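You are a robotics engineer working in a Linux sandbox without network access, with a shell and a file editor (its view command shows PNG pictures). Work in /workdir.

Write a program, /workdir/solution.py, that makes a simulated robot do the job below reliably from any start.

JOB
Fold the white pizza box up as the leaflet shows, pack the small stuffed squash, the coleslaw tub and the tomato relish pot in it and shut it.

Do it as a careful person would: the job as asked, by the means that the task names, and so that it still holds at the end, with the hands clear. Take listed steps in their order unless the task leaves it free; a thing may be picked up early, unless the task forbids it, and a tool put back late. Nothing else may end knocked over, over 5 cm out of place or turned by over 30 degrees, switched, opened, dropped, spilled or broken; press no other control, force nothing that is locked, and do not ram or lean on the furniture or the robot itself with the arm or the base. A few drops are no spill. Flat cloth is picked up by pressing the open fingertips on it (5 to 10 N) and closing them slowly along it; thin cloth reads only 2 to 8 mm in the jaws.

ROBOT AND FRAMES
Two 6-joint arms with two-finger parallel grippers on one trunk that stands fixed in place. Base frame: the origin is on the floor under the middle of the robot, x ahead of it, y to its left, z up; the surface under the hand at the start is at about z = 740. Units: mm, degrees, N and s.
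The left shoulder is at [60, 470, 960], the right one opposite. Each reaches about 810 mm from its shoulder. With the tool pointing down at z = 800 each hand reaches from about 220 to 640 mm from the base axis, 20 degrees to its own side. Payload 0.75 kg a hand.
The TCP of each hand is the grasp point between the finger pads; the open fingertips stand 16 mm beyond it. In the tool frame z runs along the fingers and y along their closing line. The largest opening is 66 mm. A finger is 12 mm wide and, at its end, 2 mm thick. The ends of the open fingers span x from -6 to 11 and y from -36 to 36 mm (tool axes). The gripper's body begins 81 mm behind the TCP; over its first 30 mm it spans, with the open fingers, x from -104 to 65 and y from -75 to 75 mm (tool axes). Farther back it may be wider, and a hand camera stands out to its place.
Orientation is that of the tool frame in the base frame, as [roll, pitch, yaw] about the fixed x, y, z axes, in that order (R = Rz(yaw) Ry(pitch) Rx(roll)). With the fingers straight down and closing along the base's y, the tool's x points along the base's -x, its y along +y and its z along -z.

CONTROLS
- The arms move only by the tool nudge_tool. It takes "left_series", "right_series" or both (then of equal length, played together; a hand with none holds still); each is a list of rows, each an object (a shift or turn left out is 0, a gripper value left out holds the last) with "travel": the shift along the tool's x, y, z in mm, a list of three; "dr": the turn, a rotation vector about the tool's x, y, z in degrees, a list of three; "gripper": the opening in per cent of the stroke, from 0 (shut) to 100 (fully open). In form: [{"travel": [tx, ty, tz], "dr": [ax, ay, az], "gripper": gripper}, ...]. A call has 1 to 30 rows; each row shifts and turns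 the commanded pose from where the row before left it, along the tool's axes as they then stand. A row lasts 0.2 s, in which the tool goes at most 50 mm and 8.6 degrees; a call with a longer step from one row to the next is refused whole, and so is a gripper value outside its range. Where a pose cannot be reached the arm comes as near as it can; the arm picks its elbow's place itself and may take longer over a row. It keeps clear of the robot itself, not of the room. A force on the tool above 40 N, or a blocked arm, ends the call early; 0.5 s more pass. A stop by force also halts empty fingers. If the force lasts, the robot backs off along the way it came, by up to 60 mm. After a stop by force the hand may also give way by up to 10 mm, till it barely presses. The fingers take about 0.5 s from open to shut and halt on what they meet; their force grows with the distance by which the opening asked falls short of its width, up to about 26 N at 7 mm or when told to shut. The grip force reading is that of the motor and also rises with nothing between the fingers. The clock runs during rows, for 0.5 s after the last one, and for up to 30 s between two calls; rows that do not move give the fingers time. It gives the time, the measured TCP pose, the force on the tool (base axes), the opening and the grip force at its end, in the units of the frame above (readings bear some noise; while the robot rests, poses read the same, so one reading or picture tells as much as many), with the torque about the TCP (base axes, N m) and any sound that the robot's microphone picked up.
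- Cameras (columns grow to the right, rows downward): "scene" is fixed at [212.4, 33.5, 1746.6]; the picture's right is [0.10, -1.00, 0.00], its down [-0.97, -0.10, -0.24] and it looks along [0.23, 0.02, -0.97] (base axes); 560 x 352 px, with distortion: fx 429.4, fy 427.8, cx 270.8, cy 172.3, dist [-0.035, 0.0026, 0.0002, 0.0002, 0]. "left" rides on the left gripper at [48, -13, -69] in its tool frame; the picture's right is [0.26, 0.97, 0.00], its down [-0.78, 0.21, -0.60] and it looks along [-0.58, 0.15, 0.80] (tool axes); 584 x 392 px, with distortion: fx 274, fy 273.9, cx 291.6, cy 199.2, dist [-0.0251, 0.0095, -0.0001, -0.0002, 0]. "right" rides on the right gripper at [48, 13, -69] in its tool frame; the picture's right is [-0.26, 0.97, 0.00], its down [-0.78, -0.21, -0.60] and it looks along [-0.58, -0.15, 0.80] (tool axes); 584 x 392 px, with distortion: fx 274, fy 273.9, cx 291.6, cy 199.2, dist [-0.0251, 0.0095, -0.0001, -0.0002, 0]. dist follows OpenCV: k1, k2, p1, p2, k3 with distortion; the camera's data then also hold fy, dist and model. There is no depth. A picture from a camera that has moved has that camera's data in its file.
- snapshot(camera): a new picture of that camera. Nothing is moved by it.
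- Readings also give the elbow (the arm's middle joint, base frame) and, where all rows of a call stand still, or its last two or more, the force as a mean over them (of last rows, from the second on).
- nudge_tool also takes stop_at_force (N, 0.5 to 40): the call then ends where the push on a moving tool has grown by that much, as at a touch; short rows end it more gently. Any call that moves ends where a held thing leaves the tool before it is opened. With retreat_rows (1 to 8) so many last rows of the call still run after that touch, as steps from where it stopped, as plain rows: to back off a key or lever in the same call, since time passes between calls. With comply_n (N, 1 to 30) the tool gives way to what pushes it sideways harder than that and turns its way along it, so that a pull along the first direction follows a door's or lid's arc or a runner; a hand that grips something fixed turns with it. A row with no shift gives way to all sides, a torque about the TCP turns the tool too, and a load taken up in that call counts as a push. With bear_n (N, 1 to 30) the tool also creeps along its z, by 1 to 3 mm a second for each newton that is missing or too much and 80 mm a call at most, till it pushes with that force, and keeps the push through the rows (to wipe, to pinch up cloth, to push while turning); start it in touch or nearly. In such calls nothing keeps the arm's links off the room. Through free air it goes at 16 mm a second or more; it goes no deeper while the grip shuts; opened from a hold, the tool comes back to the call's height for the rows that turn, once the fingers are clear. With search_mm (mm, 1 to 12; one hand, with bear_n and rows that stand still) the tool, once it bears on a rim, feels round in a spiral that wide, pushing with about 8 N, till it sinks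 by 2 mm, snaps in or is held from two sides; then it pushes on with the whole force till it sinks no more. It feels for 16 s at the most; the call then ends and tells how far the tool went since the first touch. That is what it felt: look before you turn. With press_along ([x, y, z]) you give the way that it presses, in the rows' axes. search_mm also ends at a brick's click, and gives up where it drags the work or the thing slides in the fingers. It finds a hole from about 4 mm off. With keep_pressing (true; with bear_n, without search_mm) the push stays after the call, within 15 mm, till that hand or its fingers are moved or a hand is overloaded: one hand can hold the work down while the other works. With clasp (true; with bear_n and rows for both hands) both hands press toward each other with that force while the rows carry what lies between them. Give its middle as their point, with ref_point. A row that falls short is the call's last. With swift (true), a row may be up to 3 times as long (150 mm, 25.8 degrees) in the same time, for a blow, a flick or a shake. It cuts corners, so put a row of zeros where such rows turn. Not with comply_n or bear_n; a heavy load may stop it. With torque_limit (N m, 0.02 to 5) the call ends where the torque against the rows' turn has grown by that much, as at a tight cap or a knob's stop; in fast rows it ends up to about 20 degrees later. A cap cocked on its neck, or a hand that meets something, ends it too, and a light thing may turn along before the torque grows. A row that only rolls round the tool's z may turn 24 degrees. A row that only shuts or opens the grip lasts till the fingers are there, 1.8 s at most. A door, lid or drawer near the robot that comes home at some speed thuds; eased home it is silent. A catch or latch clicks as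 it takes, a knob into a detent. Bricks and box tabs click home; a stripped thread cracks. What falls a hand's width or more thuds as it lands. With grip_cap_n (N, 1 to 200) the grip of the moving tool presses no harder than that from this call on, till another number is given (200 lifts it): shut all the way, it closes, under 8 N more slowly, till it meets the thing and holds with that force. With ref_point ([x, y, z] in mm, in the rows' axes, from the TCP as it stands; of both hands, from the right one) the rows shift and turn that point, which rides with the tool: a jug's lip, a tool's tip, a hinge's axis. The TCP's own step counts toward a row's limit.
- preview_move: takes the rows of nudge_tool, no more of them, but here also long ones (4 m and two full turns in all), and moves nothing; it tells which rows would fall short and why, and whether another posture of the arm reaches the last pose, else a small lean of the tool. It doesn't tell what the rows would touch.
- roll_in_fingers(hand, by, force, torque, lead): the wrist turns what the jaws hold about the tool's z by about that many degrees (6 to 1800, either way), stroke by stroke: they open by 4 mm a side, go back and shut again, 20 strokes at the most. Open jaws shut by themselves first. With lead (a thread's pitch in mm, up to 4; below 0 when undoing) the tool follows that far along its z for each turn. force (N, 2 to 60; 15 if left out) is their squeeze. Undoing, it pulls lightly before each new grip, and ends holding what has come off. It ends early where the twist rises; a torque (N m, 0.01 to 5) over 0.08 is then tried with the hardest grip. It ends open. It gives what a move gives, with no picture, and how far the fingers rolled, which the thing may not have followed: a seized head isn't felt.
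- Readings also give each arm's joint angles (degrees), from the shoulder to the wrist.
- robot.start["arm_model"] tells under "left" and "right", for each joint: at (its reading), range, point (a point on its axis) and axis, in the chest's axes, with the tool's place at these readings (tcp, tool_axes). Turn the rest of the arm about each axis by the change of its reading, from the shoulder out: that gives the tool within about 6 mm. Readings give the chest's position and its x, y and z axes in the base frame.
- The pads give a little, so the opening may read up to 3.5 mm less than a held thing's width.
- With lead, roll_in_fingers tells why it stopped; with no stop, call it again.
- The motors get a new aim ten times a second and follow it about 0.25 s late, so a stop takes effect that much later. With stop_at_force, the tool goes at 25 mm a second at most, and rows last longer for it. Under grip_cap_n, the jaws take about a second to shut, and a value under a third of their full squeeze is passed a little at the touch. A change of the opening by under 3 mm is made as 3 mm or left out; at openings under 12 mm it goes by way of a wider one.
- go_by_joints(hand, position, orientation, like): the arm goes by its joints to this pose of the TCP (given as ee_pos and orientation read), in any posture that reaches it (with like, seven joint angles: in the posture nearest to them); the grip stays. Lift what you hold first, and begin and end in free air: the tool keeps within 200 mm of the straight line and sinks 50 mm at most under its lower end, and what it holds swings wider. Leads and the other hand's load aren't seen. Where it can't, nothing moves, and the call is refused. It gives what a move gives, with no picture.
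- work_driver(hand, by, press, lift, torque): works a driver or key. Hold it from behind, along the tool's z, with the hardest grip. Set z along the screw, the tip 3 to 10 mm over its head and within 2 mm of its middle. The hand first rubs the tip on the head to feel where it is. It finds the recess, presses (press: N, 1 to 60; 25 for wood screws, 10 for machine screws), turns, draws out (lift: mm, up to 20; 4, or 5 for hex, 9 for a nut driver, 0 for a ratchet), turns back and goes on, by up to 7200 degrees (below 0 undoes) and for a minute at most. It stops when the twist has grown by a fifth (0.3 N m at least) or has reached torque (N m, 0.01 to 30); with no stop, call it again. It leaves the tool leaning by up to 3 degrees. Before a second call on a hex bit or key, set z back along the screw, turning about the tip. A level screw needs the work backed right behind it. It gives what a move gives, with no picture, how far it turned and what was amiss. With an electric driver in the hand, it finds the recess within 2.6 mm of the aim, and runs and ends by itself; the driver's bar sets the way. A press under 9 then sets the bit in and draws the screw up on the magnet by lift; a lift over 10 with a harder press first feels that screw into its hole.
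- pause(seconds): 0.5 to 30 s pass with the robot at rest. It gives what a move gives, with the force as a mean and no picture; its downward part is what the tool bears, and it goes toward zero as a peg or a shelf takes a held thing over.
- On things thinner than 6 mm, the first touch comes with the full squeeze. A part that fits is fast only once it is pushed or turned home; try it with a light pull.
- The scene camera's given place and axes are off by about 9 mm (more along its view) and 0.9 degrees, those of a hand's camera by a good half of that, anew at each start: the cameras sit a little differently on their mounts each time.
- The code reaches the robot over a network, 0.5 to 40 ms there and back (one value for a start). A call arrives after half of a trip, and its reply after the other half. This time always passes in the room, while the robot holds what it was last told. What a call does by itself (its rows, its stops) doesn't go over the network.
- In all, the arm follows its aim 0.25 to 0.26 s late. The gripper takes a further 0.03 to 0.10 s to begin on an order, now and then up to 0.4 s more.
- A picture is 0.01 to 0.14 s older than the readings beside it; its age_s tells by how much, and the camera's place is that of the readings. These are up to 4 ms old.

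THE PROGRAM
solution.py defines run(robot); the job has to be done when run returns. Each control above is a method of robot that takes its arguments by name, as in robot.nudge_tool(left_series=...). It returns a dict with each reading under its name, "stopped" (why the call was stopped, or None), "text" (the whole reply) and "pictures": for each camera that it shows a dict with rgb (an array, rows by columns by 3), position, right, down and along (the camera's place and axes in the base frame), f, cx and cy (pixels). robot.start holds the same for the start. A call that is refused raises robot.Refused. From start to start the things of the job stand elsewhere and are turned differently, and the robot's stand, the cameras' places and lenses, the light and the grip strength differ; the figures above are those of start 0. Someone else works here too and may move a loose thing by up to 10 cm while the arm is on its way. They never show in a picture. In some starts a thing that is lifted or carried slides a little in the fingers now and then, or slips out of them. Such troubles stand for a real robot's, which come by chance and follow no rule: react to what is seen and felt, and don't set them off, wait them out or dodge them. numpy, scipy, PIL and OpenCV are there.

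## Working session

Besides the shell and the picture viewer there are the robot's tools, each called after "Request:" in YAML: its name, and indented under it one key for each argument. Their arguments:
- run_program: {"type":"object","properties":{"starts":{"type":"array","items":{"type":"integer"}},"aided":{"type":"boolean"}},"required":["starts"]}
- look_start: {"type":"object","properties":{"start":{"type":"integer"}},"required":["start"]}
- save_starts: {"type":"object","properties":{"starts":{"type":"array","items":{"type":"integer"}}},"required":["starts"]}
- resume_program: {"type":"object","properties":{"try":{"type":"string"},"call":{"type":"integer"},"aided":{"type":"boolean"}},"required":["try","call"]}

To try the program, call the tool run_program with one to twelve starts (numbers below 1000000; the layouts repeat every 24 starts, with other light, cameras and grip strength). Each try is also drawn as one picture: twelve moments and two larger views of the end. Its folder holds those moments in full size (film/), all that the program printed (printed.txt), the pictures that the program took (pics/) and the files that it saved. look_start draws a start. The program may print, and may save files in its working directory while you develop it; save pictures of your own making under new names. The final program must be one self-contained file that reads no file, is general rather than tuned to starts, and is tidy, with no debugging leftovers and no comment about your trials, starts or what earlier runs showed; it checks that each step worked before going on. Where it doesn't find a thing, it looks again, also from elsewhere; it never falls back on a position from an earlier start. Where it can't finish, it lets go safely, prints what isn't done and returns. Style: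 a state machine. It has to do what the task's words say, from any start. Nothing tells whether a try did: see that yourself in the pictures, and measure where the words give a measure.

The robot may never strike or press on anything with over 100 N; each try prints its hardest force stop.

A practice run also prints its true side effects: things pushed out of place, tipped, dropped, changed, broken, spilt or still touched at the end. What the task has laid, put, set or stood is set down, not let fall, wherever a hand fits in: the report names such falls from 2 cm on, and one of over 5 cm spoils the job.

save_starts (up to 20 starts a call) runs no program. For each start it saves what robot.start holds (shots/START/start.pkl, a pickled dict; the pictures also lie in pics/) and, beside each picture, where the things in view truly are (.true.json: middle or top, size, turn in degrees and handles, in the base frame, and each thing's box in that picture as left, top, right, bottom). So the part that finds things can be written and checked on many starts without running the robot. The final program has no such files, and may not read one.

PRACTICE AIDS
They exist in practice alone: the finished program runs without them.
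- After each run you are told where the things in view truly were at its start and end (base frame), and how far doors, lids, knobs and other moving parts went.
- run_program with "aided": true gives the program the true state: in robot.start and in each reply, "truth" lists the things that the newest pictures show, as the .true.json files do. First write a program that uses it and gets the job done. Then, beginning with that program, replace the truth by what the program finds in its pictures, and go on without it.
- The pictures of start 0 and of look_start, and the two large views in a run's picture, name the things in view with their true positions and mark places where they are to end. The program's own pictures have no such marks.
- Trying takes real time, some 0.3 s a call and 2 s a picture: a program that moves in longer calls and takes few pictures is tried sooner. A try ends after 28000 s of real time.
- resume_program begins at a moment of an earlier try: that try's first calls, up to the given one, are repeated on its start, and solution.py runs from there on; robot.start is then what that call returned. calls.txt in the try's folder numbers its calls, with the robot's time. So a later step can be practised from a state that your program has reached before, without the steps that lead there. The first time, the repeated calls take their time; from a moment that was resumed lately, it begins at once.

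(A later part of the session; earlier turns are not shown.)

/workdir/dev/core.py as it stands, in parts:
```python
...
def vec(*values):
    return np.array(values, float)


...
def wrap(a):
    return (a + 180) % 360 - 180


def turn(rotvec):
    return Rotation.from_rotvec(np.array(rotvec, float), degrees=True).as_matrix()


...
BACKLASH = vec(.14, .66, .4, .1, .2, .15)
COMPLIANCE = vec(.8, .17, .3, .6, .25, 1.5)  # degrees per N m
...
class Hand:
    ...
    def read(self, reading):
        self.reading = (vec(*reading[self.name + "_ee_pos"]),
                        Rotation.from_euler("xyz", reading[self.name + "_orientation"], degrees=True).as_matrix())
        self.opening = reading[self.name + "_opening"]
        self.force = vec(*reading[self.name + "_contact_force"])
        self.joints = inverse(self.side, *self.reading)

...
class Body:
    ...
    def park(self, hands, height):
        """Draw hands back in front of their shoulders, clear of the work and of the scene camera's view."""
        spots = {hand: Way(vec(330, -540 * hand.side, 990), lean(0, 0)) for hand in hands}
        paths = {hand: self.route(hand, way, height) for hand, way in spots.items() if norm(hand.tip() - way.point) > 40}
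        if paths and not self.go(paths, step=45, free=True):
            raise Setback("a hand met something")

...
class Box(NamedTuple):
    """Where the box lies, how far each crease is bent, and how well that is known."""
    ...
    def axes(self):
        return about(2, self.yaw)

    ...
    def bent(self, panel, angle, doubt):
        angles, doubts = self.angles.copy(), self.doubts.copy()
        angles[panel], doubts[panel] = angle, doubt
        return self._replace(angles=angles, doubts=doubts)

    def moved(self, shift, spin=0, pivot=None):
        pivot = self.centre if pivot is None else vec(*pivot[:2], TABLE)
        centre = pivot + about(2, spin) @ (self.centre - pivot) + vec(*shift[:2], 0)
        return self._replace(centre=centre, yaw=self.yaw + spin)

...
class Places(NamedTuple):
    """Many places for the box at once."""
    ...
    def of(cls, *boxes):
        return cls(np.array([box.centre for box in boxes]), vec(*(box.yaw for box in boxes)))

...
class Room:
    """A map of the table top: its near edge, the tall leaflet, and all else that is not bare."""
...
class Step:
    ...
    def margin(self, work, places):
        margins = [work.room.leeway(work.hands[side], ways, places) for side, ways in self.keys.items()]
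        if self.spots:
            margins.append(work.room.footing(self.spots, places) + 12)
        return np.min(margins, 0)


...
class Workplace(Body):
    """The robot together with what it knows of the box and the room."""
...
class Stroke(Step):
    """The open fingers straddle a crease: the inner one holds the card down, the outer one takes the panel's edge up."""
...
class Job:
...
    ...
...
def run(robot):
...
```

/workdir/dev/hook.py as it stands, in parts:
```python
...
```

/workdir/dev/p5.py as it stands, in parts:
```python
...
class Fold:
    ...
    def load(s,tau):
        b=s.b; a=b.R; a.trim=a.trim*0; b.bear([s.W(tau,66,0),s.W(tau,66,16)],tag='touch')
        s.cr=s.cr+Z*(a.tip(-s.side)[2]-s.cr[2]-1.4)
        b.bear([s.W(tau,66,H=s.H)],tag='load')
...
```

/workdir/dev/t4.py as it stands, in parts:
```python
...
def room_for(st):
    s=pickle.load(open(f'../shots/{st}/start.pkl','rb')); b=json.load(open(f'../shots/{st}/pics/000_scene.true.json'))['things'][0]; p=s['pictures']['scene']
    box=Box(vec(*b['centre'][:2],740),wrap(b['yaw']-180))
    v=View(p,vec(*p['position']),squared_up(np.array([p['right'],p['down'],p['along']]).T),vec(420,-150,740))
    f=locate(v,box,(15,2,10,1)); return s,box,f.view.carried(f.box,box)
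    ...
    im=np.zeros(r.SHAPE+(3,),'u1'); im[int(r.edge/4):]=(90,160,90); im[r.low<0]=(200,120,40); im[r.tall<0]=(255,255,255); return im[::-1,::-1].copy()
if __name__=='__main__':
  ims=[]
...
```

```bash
        work.home_in(hand, work.placed([self.way(first, up=8)]))
        work.touch(hand, self.way(first, 16))
        if work.move(hand, work.placed([self.way(place, self.PRESS) for place in self.PATH]), grip_cap_n=200):
            work.wait(self.HOLD)
        work.move(hand, work.placed([self.way(place, self.PRESS - 4) for place in self.BACK]))
        work.expect(ear, self.REST, [SIDES[self.corner[0]]])
        above = self.way(last, up=work.ceiling())
        work.withdraw(hand, [self.way(last), above, above._replace(width=OPEN)], [ear])


class SecondOrbit(Orbit):
    """A back ear is folded almost onto its side, so that it stays square and the back wall can rise behind it."""
    ANCHOR, PRESS, HOLD, REST = (-22, 63), 20, 5, 99
    PATH = [(37, 32, 0), (24, 33, 0), (10, 35, 0), (-5, 35, 0), (-18, 32, 0), (-28, 27, 0), (-32, 24, 0)]
    BACK = [(-28, 27, 0), (-18, 32, 0), (-5, 35, 0), (10, 35, 0), (22, 33, 0)]


class Lock(Step):
    """Push the front wall upright, roll its inner wall over the ears and squeeze the tabs into their slots."""

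    def __init__(self, x, finger):
        self.x, self.finger = x, finger
        self.keys = {1: [self.way(125, 110, -20, OPEN), self.way(30, 50, -20, OPEN), self.way(10, 45, 18, 50),
                         self.way(25, 10, 12, 30)]}

    @classmethod
    def options(cls):
        return [cls(-10, 1), cls(10, -1)]

    def way(self, y, z, tilt, width, press=0, pull=0, outer=False, grip=None):
        """A waypoint of the inner fingertip, or of the outer one."""
        return Way(vec(self.x, y, z), about(0, tilt) @ frame(-Z, Y * self.finger), width,
                   self.finger if outer else -self.finger, -Z * press - Y * pull, grip)

    def go(self, work, *ways, **options):
        return work.move(work.right, work.placed(ways), step=6, swing=6, **options)

    def where(self, work, outer=False):
        return work.box.local(work.right.tip(self.finger if outer else -self.finger))[1:]

    def carry_out(self, work):
        hand = work.right
        work.approach(hand, self.way(*self.first_touch(work.box) + (22, 35), -20, OPEN))
        self.push_up(work)
        self.free_ears(work)
        self.roll_over(work)
        seated = self.seat(work)
        y, z = self.where(work, outer=True)
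        shift = y - WALL_Y - 2
        self.go(work, *[self.way(y + 4, z, 3, 30 if seated else OPEN, outer=True)] * 3)
        work.box = work.box.moved(work.box.axes @ Y * shift)
        if seated:
            for panel, angle in ((FRONT, 89.5), (TOP, 82.5), (INNER, 96.5), *((p, 89) for p in (*SIDES.values(), *FRONT_EARS))):
                work.box = work.box.bent(panel, angle, 1.5)
        else:
            for panel, angle, doubt in ((FRONT, 62, 12), (TOP, 72, 8), (INNER, 30, 14), *((p, 80, 6) for p in FRONT_EARS)):
                work.box = work.box.bent(panel, angle, doubt)
        rising = self.way(WALL_Y + 6, 110, 0, 30 if seated else OPEN, outer=True)
        work.withdraw(hand, [rising, rising._replace(width=OPEN)], [FRONT])

    @staticmethod
    def first_touch(box):
        wall, inner = box.angles[FRONT], box.angles[[FRONT, TOP, INNER]].sum()
        return vec(WALL_Y + WALL * cosd(wall) + 46 * cosd(inner) + 2.4 * sind(inner),
                   CARD / 2 + WALL * sind(wall) + 46 * sind(inner) - 2.4 * cosd(inner))

    def push_up(self, work):
        """The inner fingertip pushes the inner wall inward, which raises the front wall, until it rests on the ears."""
        y, z = self.first_touch(work.box)
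        work.home_in(work.right, work.placed([self.way(y + 12, z + 2, -20, OPEN)]))
        self.go(work, self.way(y, z, -20, OPEN), self.way(85, 76, -20, OPEN, 1, 1), self.way(60, 68, -20, OPEN, 2, 1),
                grip_cap_n=200)
        self.go(work, self.way(40, 58, -15, OPEN, 4, 2), self.way(36, 52, -12, OPEN, 14, 3))

    def free_ears(self, work):
        """The outer fingertip feels for the wall's top and holds it, while the inner one lets the ears spring back."""
        hand = work.right
        y, z = self.where(work)
        hand.settle(-Z * 14)
        self.go(work, *(self.way(y, z, -12, width, 14, 2) for width in (60, 54, 48, 44, 40, 40, 40, 40)), grip_cap_n=4)
        wide, narrow = hand.opening + 4, hand.opening - 7
        self.go(work, *(self.way(y, z, tilt, width, 14, 2) for tilt, width in ((-12, wide), (7, wide), (7, narrow), (7, narrow))),
                self.way(y, z, 0, narrow, 16, 2), grip_cap_n=200)
        y, z = self.where(work, outer=True)
        self.go(work, self.way(y, z, -3, narrow, 24, 6, True), self.way(y - 3, z, -12, narrow, 24, 9, True))
        self.go(work, *[self.way(y - 7, z, -16, narrow - 4, 24, 9, True)] * 2)
        self.go(work, self.way(y - 7, z, 0, narrow - 4, 22, 7, True), self.way(y - 7, z, 8, narrow - 4, 18, 5, True))

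    def roll_over(self, work):
        """The outer finger steps off the top to hang outside, and the inner one takes the inner wall down to it."""
        hand = work.right
        (y, z), width = self.where(work), hand.opening
        hand.settle(-Z * 14)
        self.go(work, self.way(y, z - 2, 18, width, 13, 2), *[self.way(y, z - 2, 18, width + 16, 13, 2)] * 2,
                self.way(y, z - 4, 0, width + 12, 13, 2))
        (y, z), radius = self.where(work), width - 2
        hinge = y + np.sqrt(max(1, radius ** 2 - (WALL + CARD - z) ** 2))
        for angle, tilt, press, slack in ((210, 0, 13, 2), (220, 1, 13, 1), (230, 2, 12, 0), (240, 2, 11, -1),
                                          (250, 3, 9, -2), (260, 4, 7, -2)):
            inward, down = -radius * cosd(angle) - 1.4 * sind(angle), -radius * sind(angle) + 1.4 * cosd(angle)
            self.go(work, self.way(hinge - inward, WALL + CARD / 2 - down, tilt, 8.2 + inward + slack, press))

    def seat(self, work):
        """The tabs jam on the floor short of their slots; rocking the squeezed wall walks them on. Tells if they are in."""
        hand = work.right
        y = self.where(work, outer=True)[0]
        for tilts in ((5, 5, 5, 5), *[(13, 13, -5, -5, 5)] * 5):
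            self.go(work, *(self.way(y, 20, tilt, 12, outer=True, grip=0) for tilt in tilts))
            if hand.opening < 11.5:
                break
        self.go(work, *[self.way(y, 13, 3, 12, outer=True, grip=0)] * 2)
        return hand.opening < 11.5
E
cat > src/j_main.py <<'E'


# ---------------------------------------------------------------- the job

class Job:
    """The state machine. A state looks at what is left to do, does one piece of it and names the state that follows."""

    PATIENCE = 18

    def __init__(self, robot):
        self.work = Workplace(robot)

    def run(self, state="survey"):
        visits = collections.Counter()
        while state != "done":
            visits[state] += 1
            if visits[state] > self.PATIENCE:
                print(f"Not done: the job got no further than '{state.replace('_', ' ')}'.")
                break
            try:
                state = getattr(self, state)()
            except (Setback, self.work.robot.Refused) as trouble:
                print(f"{state.replace('_', ' ')}: {trouble}")
                visits[state] += 1
                self.work.let_go()

    def step(self, tasks, later=()):
        """Carry out a step for one of the tasks; tells whether there was any."""
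        if tasks:
            self.work.choose(tasks, later).carry_out(self.work)
        return bool(tasks)

    def strokes(self, creases, kind=Stroke):
        """Tasks for the creases that do not stand yet, the most advanced first."""
        angles = self.work.box.angles
        return [kind.options(crease) for crease in sorted(creases, key=lambda crease: -angles[crease.panel])
                if angles[crease.panel] + angles[INNER] * (crease.panel == TOP) < crease.rest]

    def orbits(self, kind, corners):
        return [kind.options(corner) for corner in corners if self.work.box.angles[EARS[corner]] < kind.REST - 12]

    def survey(self):
        self.work.survey()
        return "raise_sides"

    def raise_sides(self):
        return "raise_sides" if self.step(self.strokes(SIDE_CREASES), self.orbits(Orbit, EARS)) else "turn_ears"

    def turn_ears(self):
        return "turn_ears" if self.step(self.orbits(Orbit, EARS), [Lock.options()]) else "crease_roll"

    def crease_roll(self):
        return "crease_roll" if self.step(self.strokes([ROLL_CREASE]), [Lock.options()]) else "raise_front"

    def raise_front(self):
        return "raise_front" if self.step(self.strokes([WALL_CREASE], WallStroke), [Lock.options()]) else "lock_front"

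    def lock_front(self):
        if self.work.box.angles[[FRONT, TOP, INNER]].sum() > 255:
            return "square_ears"
        self.step([Lock.options()])
        return "lock_front"

    def square_ears(self):
        tasks = self.orbits(SecondOrbit, [(-1, -1), (1, -1)])
        return "square_ears" if self.step(tasks, self.strokes(LID_CREASES)) else "bend_flaps"

    def bend_flaps(self):
        return "bend_flaps" if self.step(self.strokes(LID_CREASES)) else "done"


def run(robot):
    Job(robot).run()
E
python3 - <<'E'
s=open('/workdir/src/a_geom.py').read()
s=s.replace("import copy\n","import collections\nimport copy\n")
open('/workdir/src/a_geom.py','w').write(s)
s=open('/workdir/src/b_arm.py').read()
s=s.replace('''    def learn_bias(self):''','''    def calibrate(self, sightings, box, known):
        """Fit the joints' offsets to pairs of joint readings and fits of a box that lay still. Returns that box.

        Unless its place is known, it is taken to lie where the readings put it on average.
        """
        relative = [(fit.box.local(fit.view.pivot), fit.box.axes.T @ fit.view.axes @ self.camera[1].T, 1 / max(fit.blur, 1.5))
                    for _, fit in sightings]
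        read = np.mean([forward(self.side, joints)[0] for joints, _ in sightings], 0)

        def misfit(x):
            there, poses = box.moved(x[9:11], x[11]), [forward(self.side, joints + x[:6]) for joints, _ in sightings]
            errors = [weight * np.append(there.at(*tcp) - pose[0] - x[6:9], 3 * rotvec(there.axes @ axes @ pose[1].T))
                      for (tcp, axes, weight), pose in zip(relative, poses)]
            away = np.mean([tcp for tcp, _ in poses], 0) + x[6:9] - read
            return np.concatenate([*errors, x[:6] / [1.5, 3, 3, 3, 3, 4], x[6:9] / 20, x[9:] * [1, 1, 4] if known else away[:2]])

        result = least_squares(misfit, np.zeros(12), loss="soft_l1", f_scale=1.5)
        if np.sqrt(np.mean(result.fun[:6 * len(sightings)] ** 2)) > 2.5:
            raise Setback(f"the {self.name} camera's pictures disagree")
        self.offsets, self.shift = result.x[:6], result.x[6:9]
        self.rise, self.twist = 0, np.eye(3)
        return box.moved(result.x[9:11], result.x[11])

    def learn_bias(self):''')
s=s.replace('''        self.glide(hand, self.route(hand, way, height), step=45)
''','''        if norm(hand.tip(way.finger) - way.point) > 60:
            hand.rise, hand.twist = 0, np.eye(3)
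        self.glide(hand, self.route(hand, way, height) + [way], step=45)
''')
s+='''
    def let_go(self):
        """Open the hands that are down at the work and draw them up out of it."""
        for hand in self.hands.values():
            way = hand.here()._replace(grip=None)
            if way.point[2] < TABLE + 230:
                opened = way._replace(width=min(OPEN, hand.opening + 25))
                back = opened.shifted(-30 * way.axes[:, 2])
                try:
                    self.move(hand, [opened, opened, back, back.shifted(Z * 70), back.shifted(Z * 70)._replace(width=OPEN)], step=20)
                except (Setback, self.robot.Refused):
                    hand.restart()
'''
open('/workdir/src/b_arm.py','w').write(s)
E
cat > dev/hook.py <<'E'


# ---- dev hook
import pickle, sys, time, zlib, traceback
np.set_printoptions(precision=1,suppress=True,linewidth=250,formatter={'float':lambda v:'%.1f'%v})
_N={'right side':1,'left side':2,'right front ear':3,'left front ear':4,'right back ear':5,'left back ear':6,'front wall':7,'wall top':8,'inner wall':9,'back wall':10,'lid':11,'right lid wing':12,'left lid wing':13,'lid flap':14}
_S='B ns fs nfe ffe nbe fbe fw wt iw bw l nw fwg fl'.split()
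class D: calls=0; truth=None; ang=np.zeros(15); shown=np.zeros(15); t=0; box=None; tilt=0; pics=0; z=0; things={}; states=[]; shots=[]; work=None; stop=None
def log(*a):
    with open('out.txt','a') as f: f.write(' '.join(str(x) for x in a)+'\n')
_print=print
def print(*a): log('PRINT',*a)
def _truth(r):
    for t in r.get('truth') or []:
        n=t['name']
        if n=='white pizza box': D.box=Box(vec(*t['centre'][:2],740),wrap(t['yaw']-180)); D.tilt=t['tilt']; D.z=t['centre'][2]
        elif n[16:] in _N and n.startswith('white'): D.ang[_N[n[16:]]]=t['now']
        elif 'centre' in t: D.things[n]=t
def _tr():
    o=[]
    for i in range(15):
        if abs(D.ang[i]-D.shown[i])>=1.5: o.append('%s=%.0f'%(_S[i],D.ang[i])); D.shown[i]=D.ang[i]
    if D.box is not None: o.append('box %.0f,%.0f %.0f'%(*D.box.centre[:2],D.box.yaw)+(' z%.0f t%.0f'%(D.z,D.tilt) if D.tilt or D.z>742 else ''))
    return ' '.join(o)
def _who():
    f=sys._getframe(2); o=[]
    while f and len(o)<2:
        if f.f_code.co_name not in('go','move','bear','glide','_go','<genexpr>','<listcomp>','_see'): o.append('%s:%d'%(f.f_code.co_name,f.f_lineno) if not o else f.f_code.co_name)
        f=f.f_back
    return '<'.join(o)
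_take0=Body._take
def _take(s,r):
    D.calls+=1; D.t=r['time_s']; _take0(s,r); _truth(r); D.last=r
    if r['stopped']: log('  STOP',r['stopped'][:110])
    for l in r['text'].splitlines():
        if l.startswith('heard') or 'out of reach' in l: log('  ',l[:160])
Body._take=_take
_go0=Body.go
def _go(s,paths,*a,**k):
    ok=_go0(s,paths,*a,**k); o=[]
    for h,w in paths.items():
        b=s.box; tb=D.box or b
        o+=[h.name[0],'e',(h.pose()[0]-h.pose(h.aim.joints)[0])@b.axes,'tip',tb.local(h.tip(w[-1].finger)),'F',h.force@b.axes,'op %.1f/%.0f'%(h.opening,D.last[h.name+'_gripper_force'])]
    log('   %d %s'%(D.calls,_who()),*o,_tr()); return ok
Body.go=_go
def _picture(s,c):
    r=s.robot.snapshot(camera=c); D.calls+=1; D.pics+=1; _truth(r); D.pic=r['pictures'][c]; D.cam=c; return D.pic
Body.picture=_picture
_fit0=Workplace.fit
def _fit(s,view,doubts):
    t0=time.process_time(); f=_fit0(s,view,doubts)
    D.shots.append(dict(n=D.pics,call=D.calls,cam=D.cam,lens={k:v for k,v in D.pic.items() if k!='rgb'},eye=view.eye,axes=view.axes,pivot=view.pivot,box=tuple(s.box),doubts=doubts,truth=D.box and tuple(D.box._replace(angles=D.ang.copy())))); pickle.dump(D.shots,open('shots.pkl','wb'))
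    if not f: log('  LOOK %d %s FAILED'%(D.pics,D.cam),_tr()); return f
    b=f.box; o=[]
    for i in range(1,15):
        if s.box.doubts[i]>3 or abs(b.angles[i]-D.ang[i])>4: o.append('%s %.0f(%.0f)~%.1f'%(_S[i],b.angles[i],D.ang[i],b.doubts[i]))
    log('  LOOK %d %s %.0f %.2f blur %.1f'%(D.pics,D.cam,f.score,f.share,f.blur),'moved',s.box.local(b.centre)[:2],'%.1f'%(b.yaw-s.box.yaw),*(['err',D.box.local(b.centre)[:2],'%.1f'%(b.yaw-D.box.yaw)] if D.box else []),'rise %.1f'%(f.view.pivot-view.pivot)[2],rotvec(f.view.axes@view.axes.T)[:2],*o,'%.1fs'%(time.process_time()-t0))
    return f
Workplace.fit=_fit
_cal0=Hand.calibrate
def _cal(s,si,box,known):
    log('  CAL',s.name,[('%.0f %.2f %.1f'%(f.score,f.share,f.blur)) for _,f in si],s.camera[0]); b=_cal0(s,si,box,known)
    log('  offsets',s.offsets,s.shift,'res',[np.round(b.at(*f.box.local(f.view.pivot))-s.pose(j)[0],1).tolist() for j,f in si],'err',D.box and D.box.local(b.centre),D.box and b.yaw-D.box.yaw); return b
Hand.calibrate=_cal
_choose0=Workplace.choose
def _choose(s,tasks,later=()):
    t0=time.process_time(); st=_choose0(s,tasks,later)
    log(' STEP',type(st).__name__,{k:(_S[v.panel] if k=='crease' else v) for k,v in vars(st).items() if k in('crease','finger','corner','middle','x','food')},'margin %.0f'%st.margin(s,Places.of(s.box))[0],'at',s.box.centre[:2],'%.0f'%s.box.yaw,'cpu %.1f'%(time.process_time()-t0)); return st
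Workplace.choose=_choose
for _c in (Drag,Slide):
    def _wrap(f):
        def g(s,work,path): log(' CARRY',type(s).__name__,s.way.point,work.box.centre[:2],'%.0f'%work.box.yaw,'->',path[-1].centre[:2],'%.0f'%path[-1].yaw); return f(s,work,path)
        return g
    _c.carry=_wrap(_c.carry)
def _state(name,f):
    def g(s):
        log('== %s call %d t %.0f cpu %.0f'%(name,D.calls,D.t,time.process_time()),'angles',' '.join('%s=%.0f'%(_S[i],a) for i,a in enumerate(s.work.box.angles) if a>3))
        w=s.work; r,room=w.robot,w.room; w.robot=w.room=None
        if room is not None and not getattr(D,'room',0): D.room=1; pickle.dump(vars(room),open('room.pkl','wb'))
        D.states.append((D.calls,name,_plain(s),D.ang.copy())); w.robot,w.room=r,room; pickle.dump(D.states,open('states.pkl','wb'))
        if name==D.stop: return 'done'
        return f(s)
    return g
def _plain(o):
    if isinstance(o,(Job,Workplace,Hand)): return ('obj',type(o).__name__,{k:_plain(v) for k,v in vars(o).items() if k!='hands'})
    if isinstance(o,tuple) and hasattr(o,'_fields'): return ('nt',type(o).__name__,[_plain(v) for v in o])
    if isinstance(o,dict): return {k:_plain(v) for k,v in o.items()}
    return copy.deepcopy(o)
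def _unplain(o):
    if isinstance(o,tuple) and len(o)==3 and isinstance(o[0],str):
        c=globals()[o[1]]
        if o[0]=='nt': return c(*map(_unplain,o[2]))
        x=c.__new__(c); vars(x).update({k:_unplain(v) for k,v in o[2].items()}); return x
    if isinstance(o,dict): return {k:_unplain(v) for k,v in o.items()}
    return o
for _n,_f in list(vars(Job).items()):
    if callable(_f) and _f.__code__.co_argcount==1 and not _n.startswith('_') and _n not in ('locked',): setattr(Job,_n,_state(_n,_f))
RESUME=None
def run(robot):
    _truth(robot.start)
    try:
        if RESUME:
            import base64
            (D.calls,name,st,D.ang),room=pickle.loads(zlib.decompress(base64.b64decode(RESUME))); old=_unplain(st); job=Job(robot); w=old.work
            w.robot=robot; w.hands={-1:w.left,1:w.right}; w.room=Room.__new__(Room); vars(w.room).update(room)
            for k,v in vars(job.work).items(): vars(w).setdefault(k,v)
            vars(job).update(vars(old)); job.run(name)
        else: Job(robot).run()
    except Exception: log(traceback.format_exc())
    log('END call %d t %.0f cpu %.0f'%(D.calls,D.t,time.process_time()),' '.join('%s=%.0f'%(_S[i],a) for i,a in enumerate(D.ang) if a>3))
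E
cat > res.py <<'E'
# res.py RUN_DIR CALL [stop_state]: solution.py that resumes the state saved at that call
import sys,pickle,zlib,base64,subprocess,glob
d=glob.glob('runs/%s*'%sys.argv[1])[0]; S=[s for s in pickle.load(open(d+'/states.pkl','rb')) if s[0]==int(sys.argv[2])]
subprocess.run(['./build.sh','hook'])
open('solution.py','a').write('RESUME=%r\n'%base64.b64encode(zlib.compress(pickle.dumps((S[-1],pickle.load(open(d+'/room.pkl','rb'))))))+('D.stop=%r\n'%sys.argv[3] if len(sys.argv)>3 else '')); print(d,S[-1][:2])
E
./build.sh hook; echo "D.stop='turn_ears'" >> solution.py; python3 -c "import ast;ast.parse(open('solution.py').read())"; python3 -m pyflakes solution.py 2>&1 | head
```

```text
python3.13: No module named pyflakes
```

```bash
cd /workdir/dev; cat > fake.py <<'E'
# planner dry run with a perfect robot: fake.py [-v] starts...
from core import *
import core,pickle,sys,time,glob,json
np.set_printoptions(precision=0,suppress=True,linewidth=200)
class Robot:
    class Refused(Exception): pass
    def __init__(s,st):
        s.start=pickle.load(open(f'../shots/{st}/start.pkl','rb')); s.t=0; s.calls=0
        s.p={h:[vec(*s.start[h+'_ee_pos']),Rotation.from_euler('xyz',s.start[h+'_orientation'],degrees=True).as_matrix(),66.] for h in('left','right')}
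    def reply(s):
        r=dict(text='',stopped=None); s.calls+=1
        for h,(p,R,w) in s.p.items(): r.update({h+'_ee_pos':p,h+'_orientation':Rotation.from_matrix(R).as_euler('xyz',degrees=True),h+'_opening':w,h+'_contact_force':[0,0,0]})
        return r
    def pause(s,seconds): s.t+=seconds; return s.reply()
    def nudge_tool(s,**k):
        for h in s.p:
            for row in k.get(h+'_series',[]):
                p,R,w=s.p[h]; s.p[h]=[p+R@row['travel'],R@turn(row.get('dr',[0,0,0])),max(row['gripper']*.66,3) if 'gripper' in row else w]
        s.t+=.5+.2*max(len(v) for n,v in k.items() if n.endswith('series')); return s.reply()
core.COMPLIANCE[:]=0; core.BACKLASH[:]=1e-6
def see(s,hand,doubts=None): s.box=s.box._replace(doubts=np.full(15,1.)); s.robot.t+=1; return True
Workplace.see=see
def expect(s,panel,angle,beside=()):
    b=s.box; a=b.angles[panel]
    if panel in(1,2):
        angle=min(angle,83); b=b.moved(b.axes@X*(4 if panel==1 else -7))
    if panel==7: angle=min(angle,44); b=b.moved(b.axes@Y*-5)
    s.box=b.bent(panel,angle,1)
Workplace.expect=expect
core.Stroke.rock=lambda s,w:-2.4
_l=Lock.carry_out
def lock(s,w):
    _l(s,w)
Lock.carry_out=lock
V='-v' in sys.argv; OUT=[]
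_c=Workplace.choose
def choose(s,t,l=()):
    st=_c(s,t,l); m=st.margin(s,Places.of(s.box))[0]; n=type(st).__name__[:4]+str(getattr(st,'crease',[''])[0])
    if V: print('   ',n,'%.0f'%m,s.box.centre[:2],round(s.box.yaw))
    if m<25: OUT.append('%s!%.0f'%(n,m))
    return st
Workplace.choose=choose
for c in(Drag,Slide):
    def wrap_(f):
        def g(s,w,p): OUT.append('>%.0f,%.0f,%.0f'%(*p[-1].centre[:2],p[-1].yaw)); return f(s,w,p)
        return g
    c.carry=wrap_(c.carry)
for n,f in list(vars(Job).items()):
    if callable(f) and f.__code__.co_argcount==1 and n[0]!='_' and n!='locked':
        def w_(f,n):
            def g(s):
                if getattr(s,'now',0)!=n: s.now=n; OUT.append(n.split('_')[-1][:5].upper())
                return f(s)
            return g
        setattr(Job,n,w_(f,n))
def setup(st):
    job=Job(Robot(st)); w=job.work; T=json.load(open(f'../shots/{st}/pics/000_scene.true.json'))['things']; b=T[0]; w.box=Box(vec(*b['centre'][:2],740),wrap(b['yaw']-180)); job.T=T
    f=sorted(sum((glob.glob(f'../runs/*_start{st+24*k}/room.pkl') for k in range(1)),[]))
    if f: w.room=Room.__new__(Room); vars(w.room).update(pickle.load(open(f[-1],'rb')))
    else:
        from t4 import room_for
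        w.room=Room(w.box,[room_for(st)[2]])
    w.park(w.hands.values(),80); return job
if __name__=='__main__':
  for st in [int(a) for a in sys.argv[1:] if a!='-v'] or range(24):
    OUT.clear(); t0=time.process_time(); job=setup(st); b=job.work.box; job.run('raise_sides'); print(st,b.centre[:2],round(b.yaw),*OUT,'t=%.0f calls %d cpu %.1f'%(job.work.robot.t,job.work.robot.calls,time.process_time()-t0))
E
python3 fake.py -v 12 2>&1 | tail -50
```

```text
    Stro2 50 [ 372. -190.] 0
    Stro2 50 [ 365. -190.] 0
    Stro2 50 [ 358. -190.] 0
    Stro2 49 [ 351. -190.] 0
    Stro1 56 [ 444. -190.] -40
    Stro1 54 [ 447.1 -192.6] -40
    Stro1 52 [ 450.1 -195.1] -40
    Stro1 50 [ 453.2 -197.7] -40
    Orbi 60 [ 456.3 -200.3] -40
    Orbi 71 [ 456.3 -200.3] -40
    Orbi 44 [ 456.3 -200.3] -40
    Orbi 50 [ 396. -230.] 10
    Stro8 55 [ 396. -230.] 10
    Stro8 55 [ 396. -230.] 10
    Stro8 55 [ 396. -230.] 10
    Stro8 55 [ 396. -230.] 10
    Wall7 55 [ 396. -230.] 10
    Wall7 55 [ 396.9 -234.9] 10
    Lock 59 [ 397.7 -239.8] 10
    Seco 54 [ 402.6 -267.2] 10
    Seco 62 [ 402.6 -267.2] 10
    Stro14 63 [ 402.6 -267.2] 10
    Stro14 63 [ 402.6 -267.2] 10
    Stro14 63 [ 402.6 -267.2] 10
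    Stro12 47 [ 420. -370.] 20
    Stro12 47 [ 420. -370.] 20
    Stro13 35 [ 420. -370.] 20
    Stro13 35 [ 420. -370.] 20
12 [ 422. -164.] 0 SIDES >372,-190,0 >444,-190,-40 EARS >396,-230,10 ROLL FRONT FRONT EARS FLAPS >420,-370,20 t=596 calls 300 cpu 2.2
```

```bash
cd /workdir; ls; wc -l src/*.py dev/*.py; cat build.sh
```

```text
build.sh
dev
last.sh
mk.sh
mont.py
pics
res.py
runs
shots
solution.py
src
start0
v
    91 src/a_geom.py
   320 src/b_arm.py
   172 src/c_card.py
   261 src/d_see.py
   108 src/e_room.py
   260 src/f_work.py
   309 src/g_fold.py
    73 src/j_main.py
  1594 dev/core.py
    18 dev/dry.py
    15 dev/e1.py
    28 dev/e10.py
    27 dev/e11.py
    25 dev/e12.py
    24 dev/e13.py
    22 dev/e14.py
    17 dev/e15.py
    26 dev/e16.py
     5 dev/e17.py
    12 dev/e18.py
     3 dev/e19.py
    19 dev/e2.py
     7 dev/e20.py
     5 dev/e21.py
     6 dev/e22.py
     4 dev/e23.py
     8 dev/e24.py
     7 dev/e25.py
     8 dev/e26.py
     7 dev/e27.py
    38 dev/e28.py
    19 dev/e29.py
    15 dev/e3.py
     9 dev/e30.py
    10 dev/e31.py
    22 dev/e32.py
    29 dev/e33.py
    29 dev/e34.py
     8 dev/e35.py
     5 dev/e36.py
     7 dev/e37.py
     6 dev/e38.py
     5 dev/e39.py
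    28 dev/e4.py
     8 dev/e40.py
     3 dev/e41.py
     2 dev/e42.py
     4 dev/e43.py
     3 dev/e44.py
     3 dev/e45.py
     5 dev/e46.py
     2 dev/e47.py
    42 dev/e5.py
    28 dev/e6.py
    29 dev/e7.py
    40 dev/e8.py
    22 dev/e9.py
    66 dev/fake.py
    28 dev/fing.py
    47 dev/fing2.py
    70 dev/flat.py
    21 dev/fr.py
    24 dev/g1.py
    14 dev/g2.py
   110 dev/hook.py
    30 dev/ik.py
    20 dev/kfit.py
     8 dev/kfit2.py
    20 dev/kfit3.py
    27 dev/kin.py
    21 dev/lag.py
    39 dev/lib0.py
    58 dev/lib1.py
   110 dev/lib2.py
   119 dev/lib4.py
   132 dev/lib5.py
    66 dev/p3.py
    68 dev/p4.py
    79 dev/p5.py
    42 dev/p6.py
    65 dev/p7.py
    57 dev/p8.py
   113 dev/p9.py
    14 dev/q2.py
    19 dev/rect.py
    38 dev/refine.py
    11 dev/stiff.py
    25 dev/t1.py
    16 dev/t2.py
    14 dev/t3.py
    21 dev/t4.py
    25 dev/t5.py
     8 dev/t6.py
    16 dev/tab.py
  5563 total
#!/bin/bash
# build.sh [dev file]: core.py = library for offline tests; solution.py = library (+ dev hook)
cd /workdir; cat src/*.py > dev/core.py; cat src/*.py ${1:+dev/$1.py} > solution.py
```

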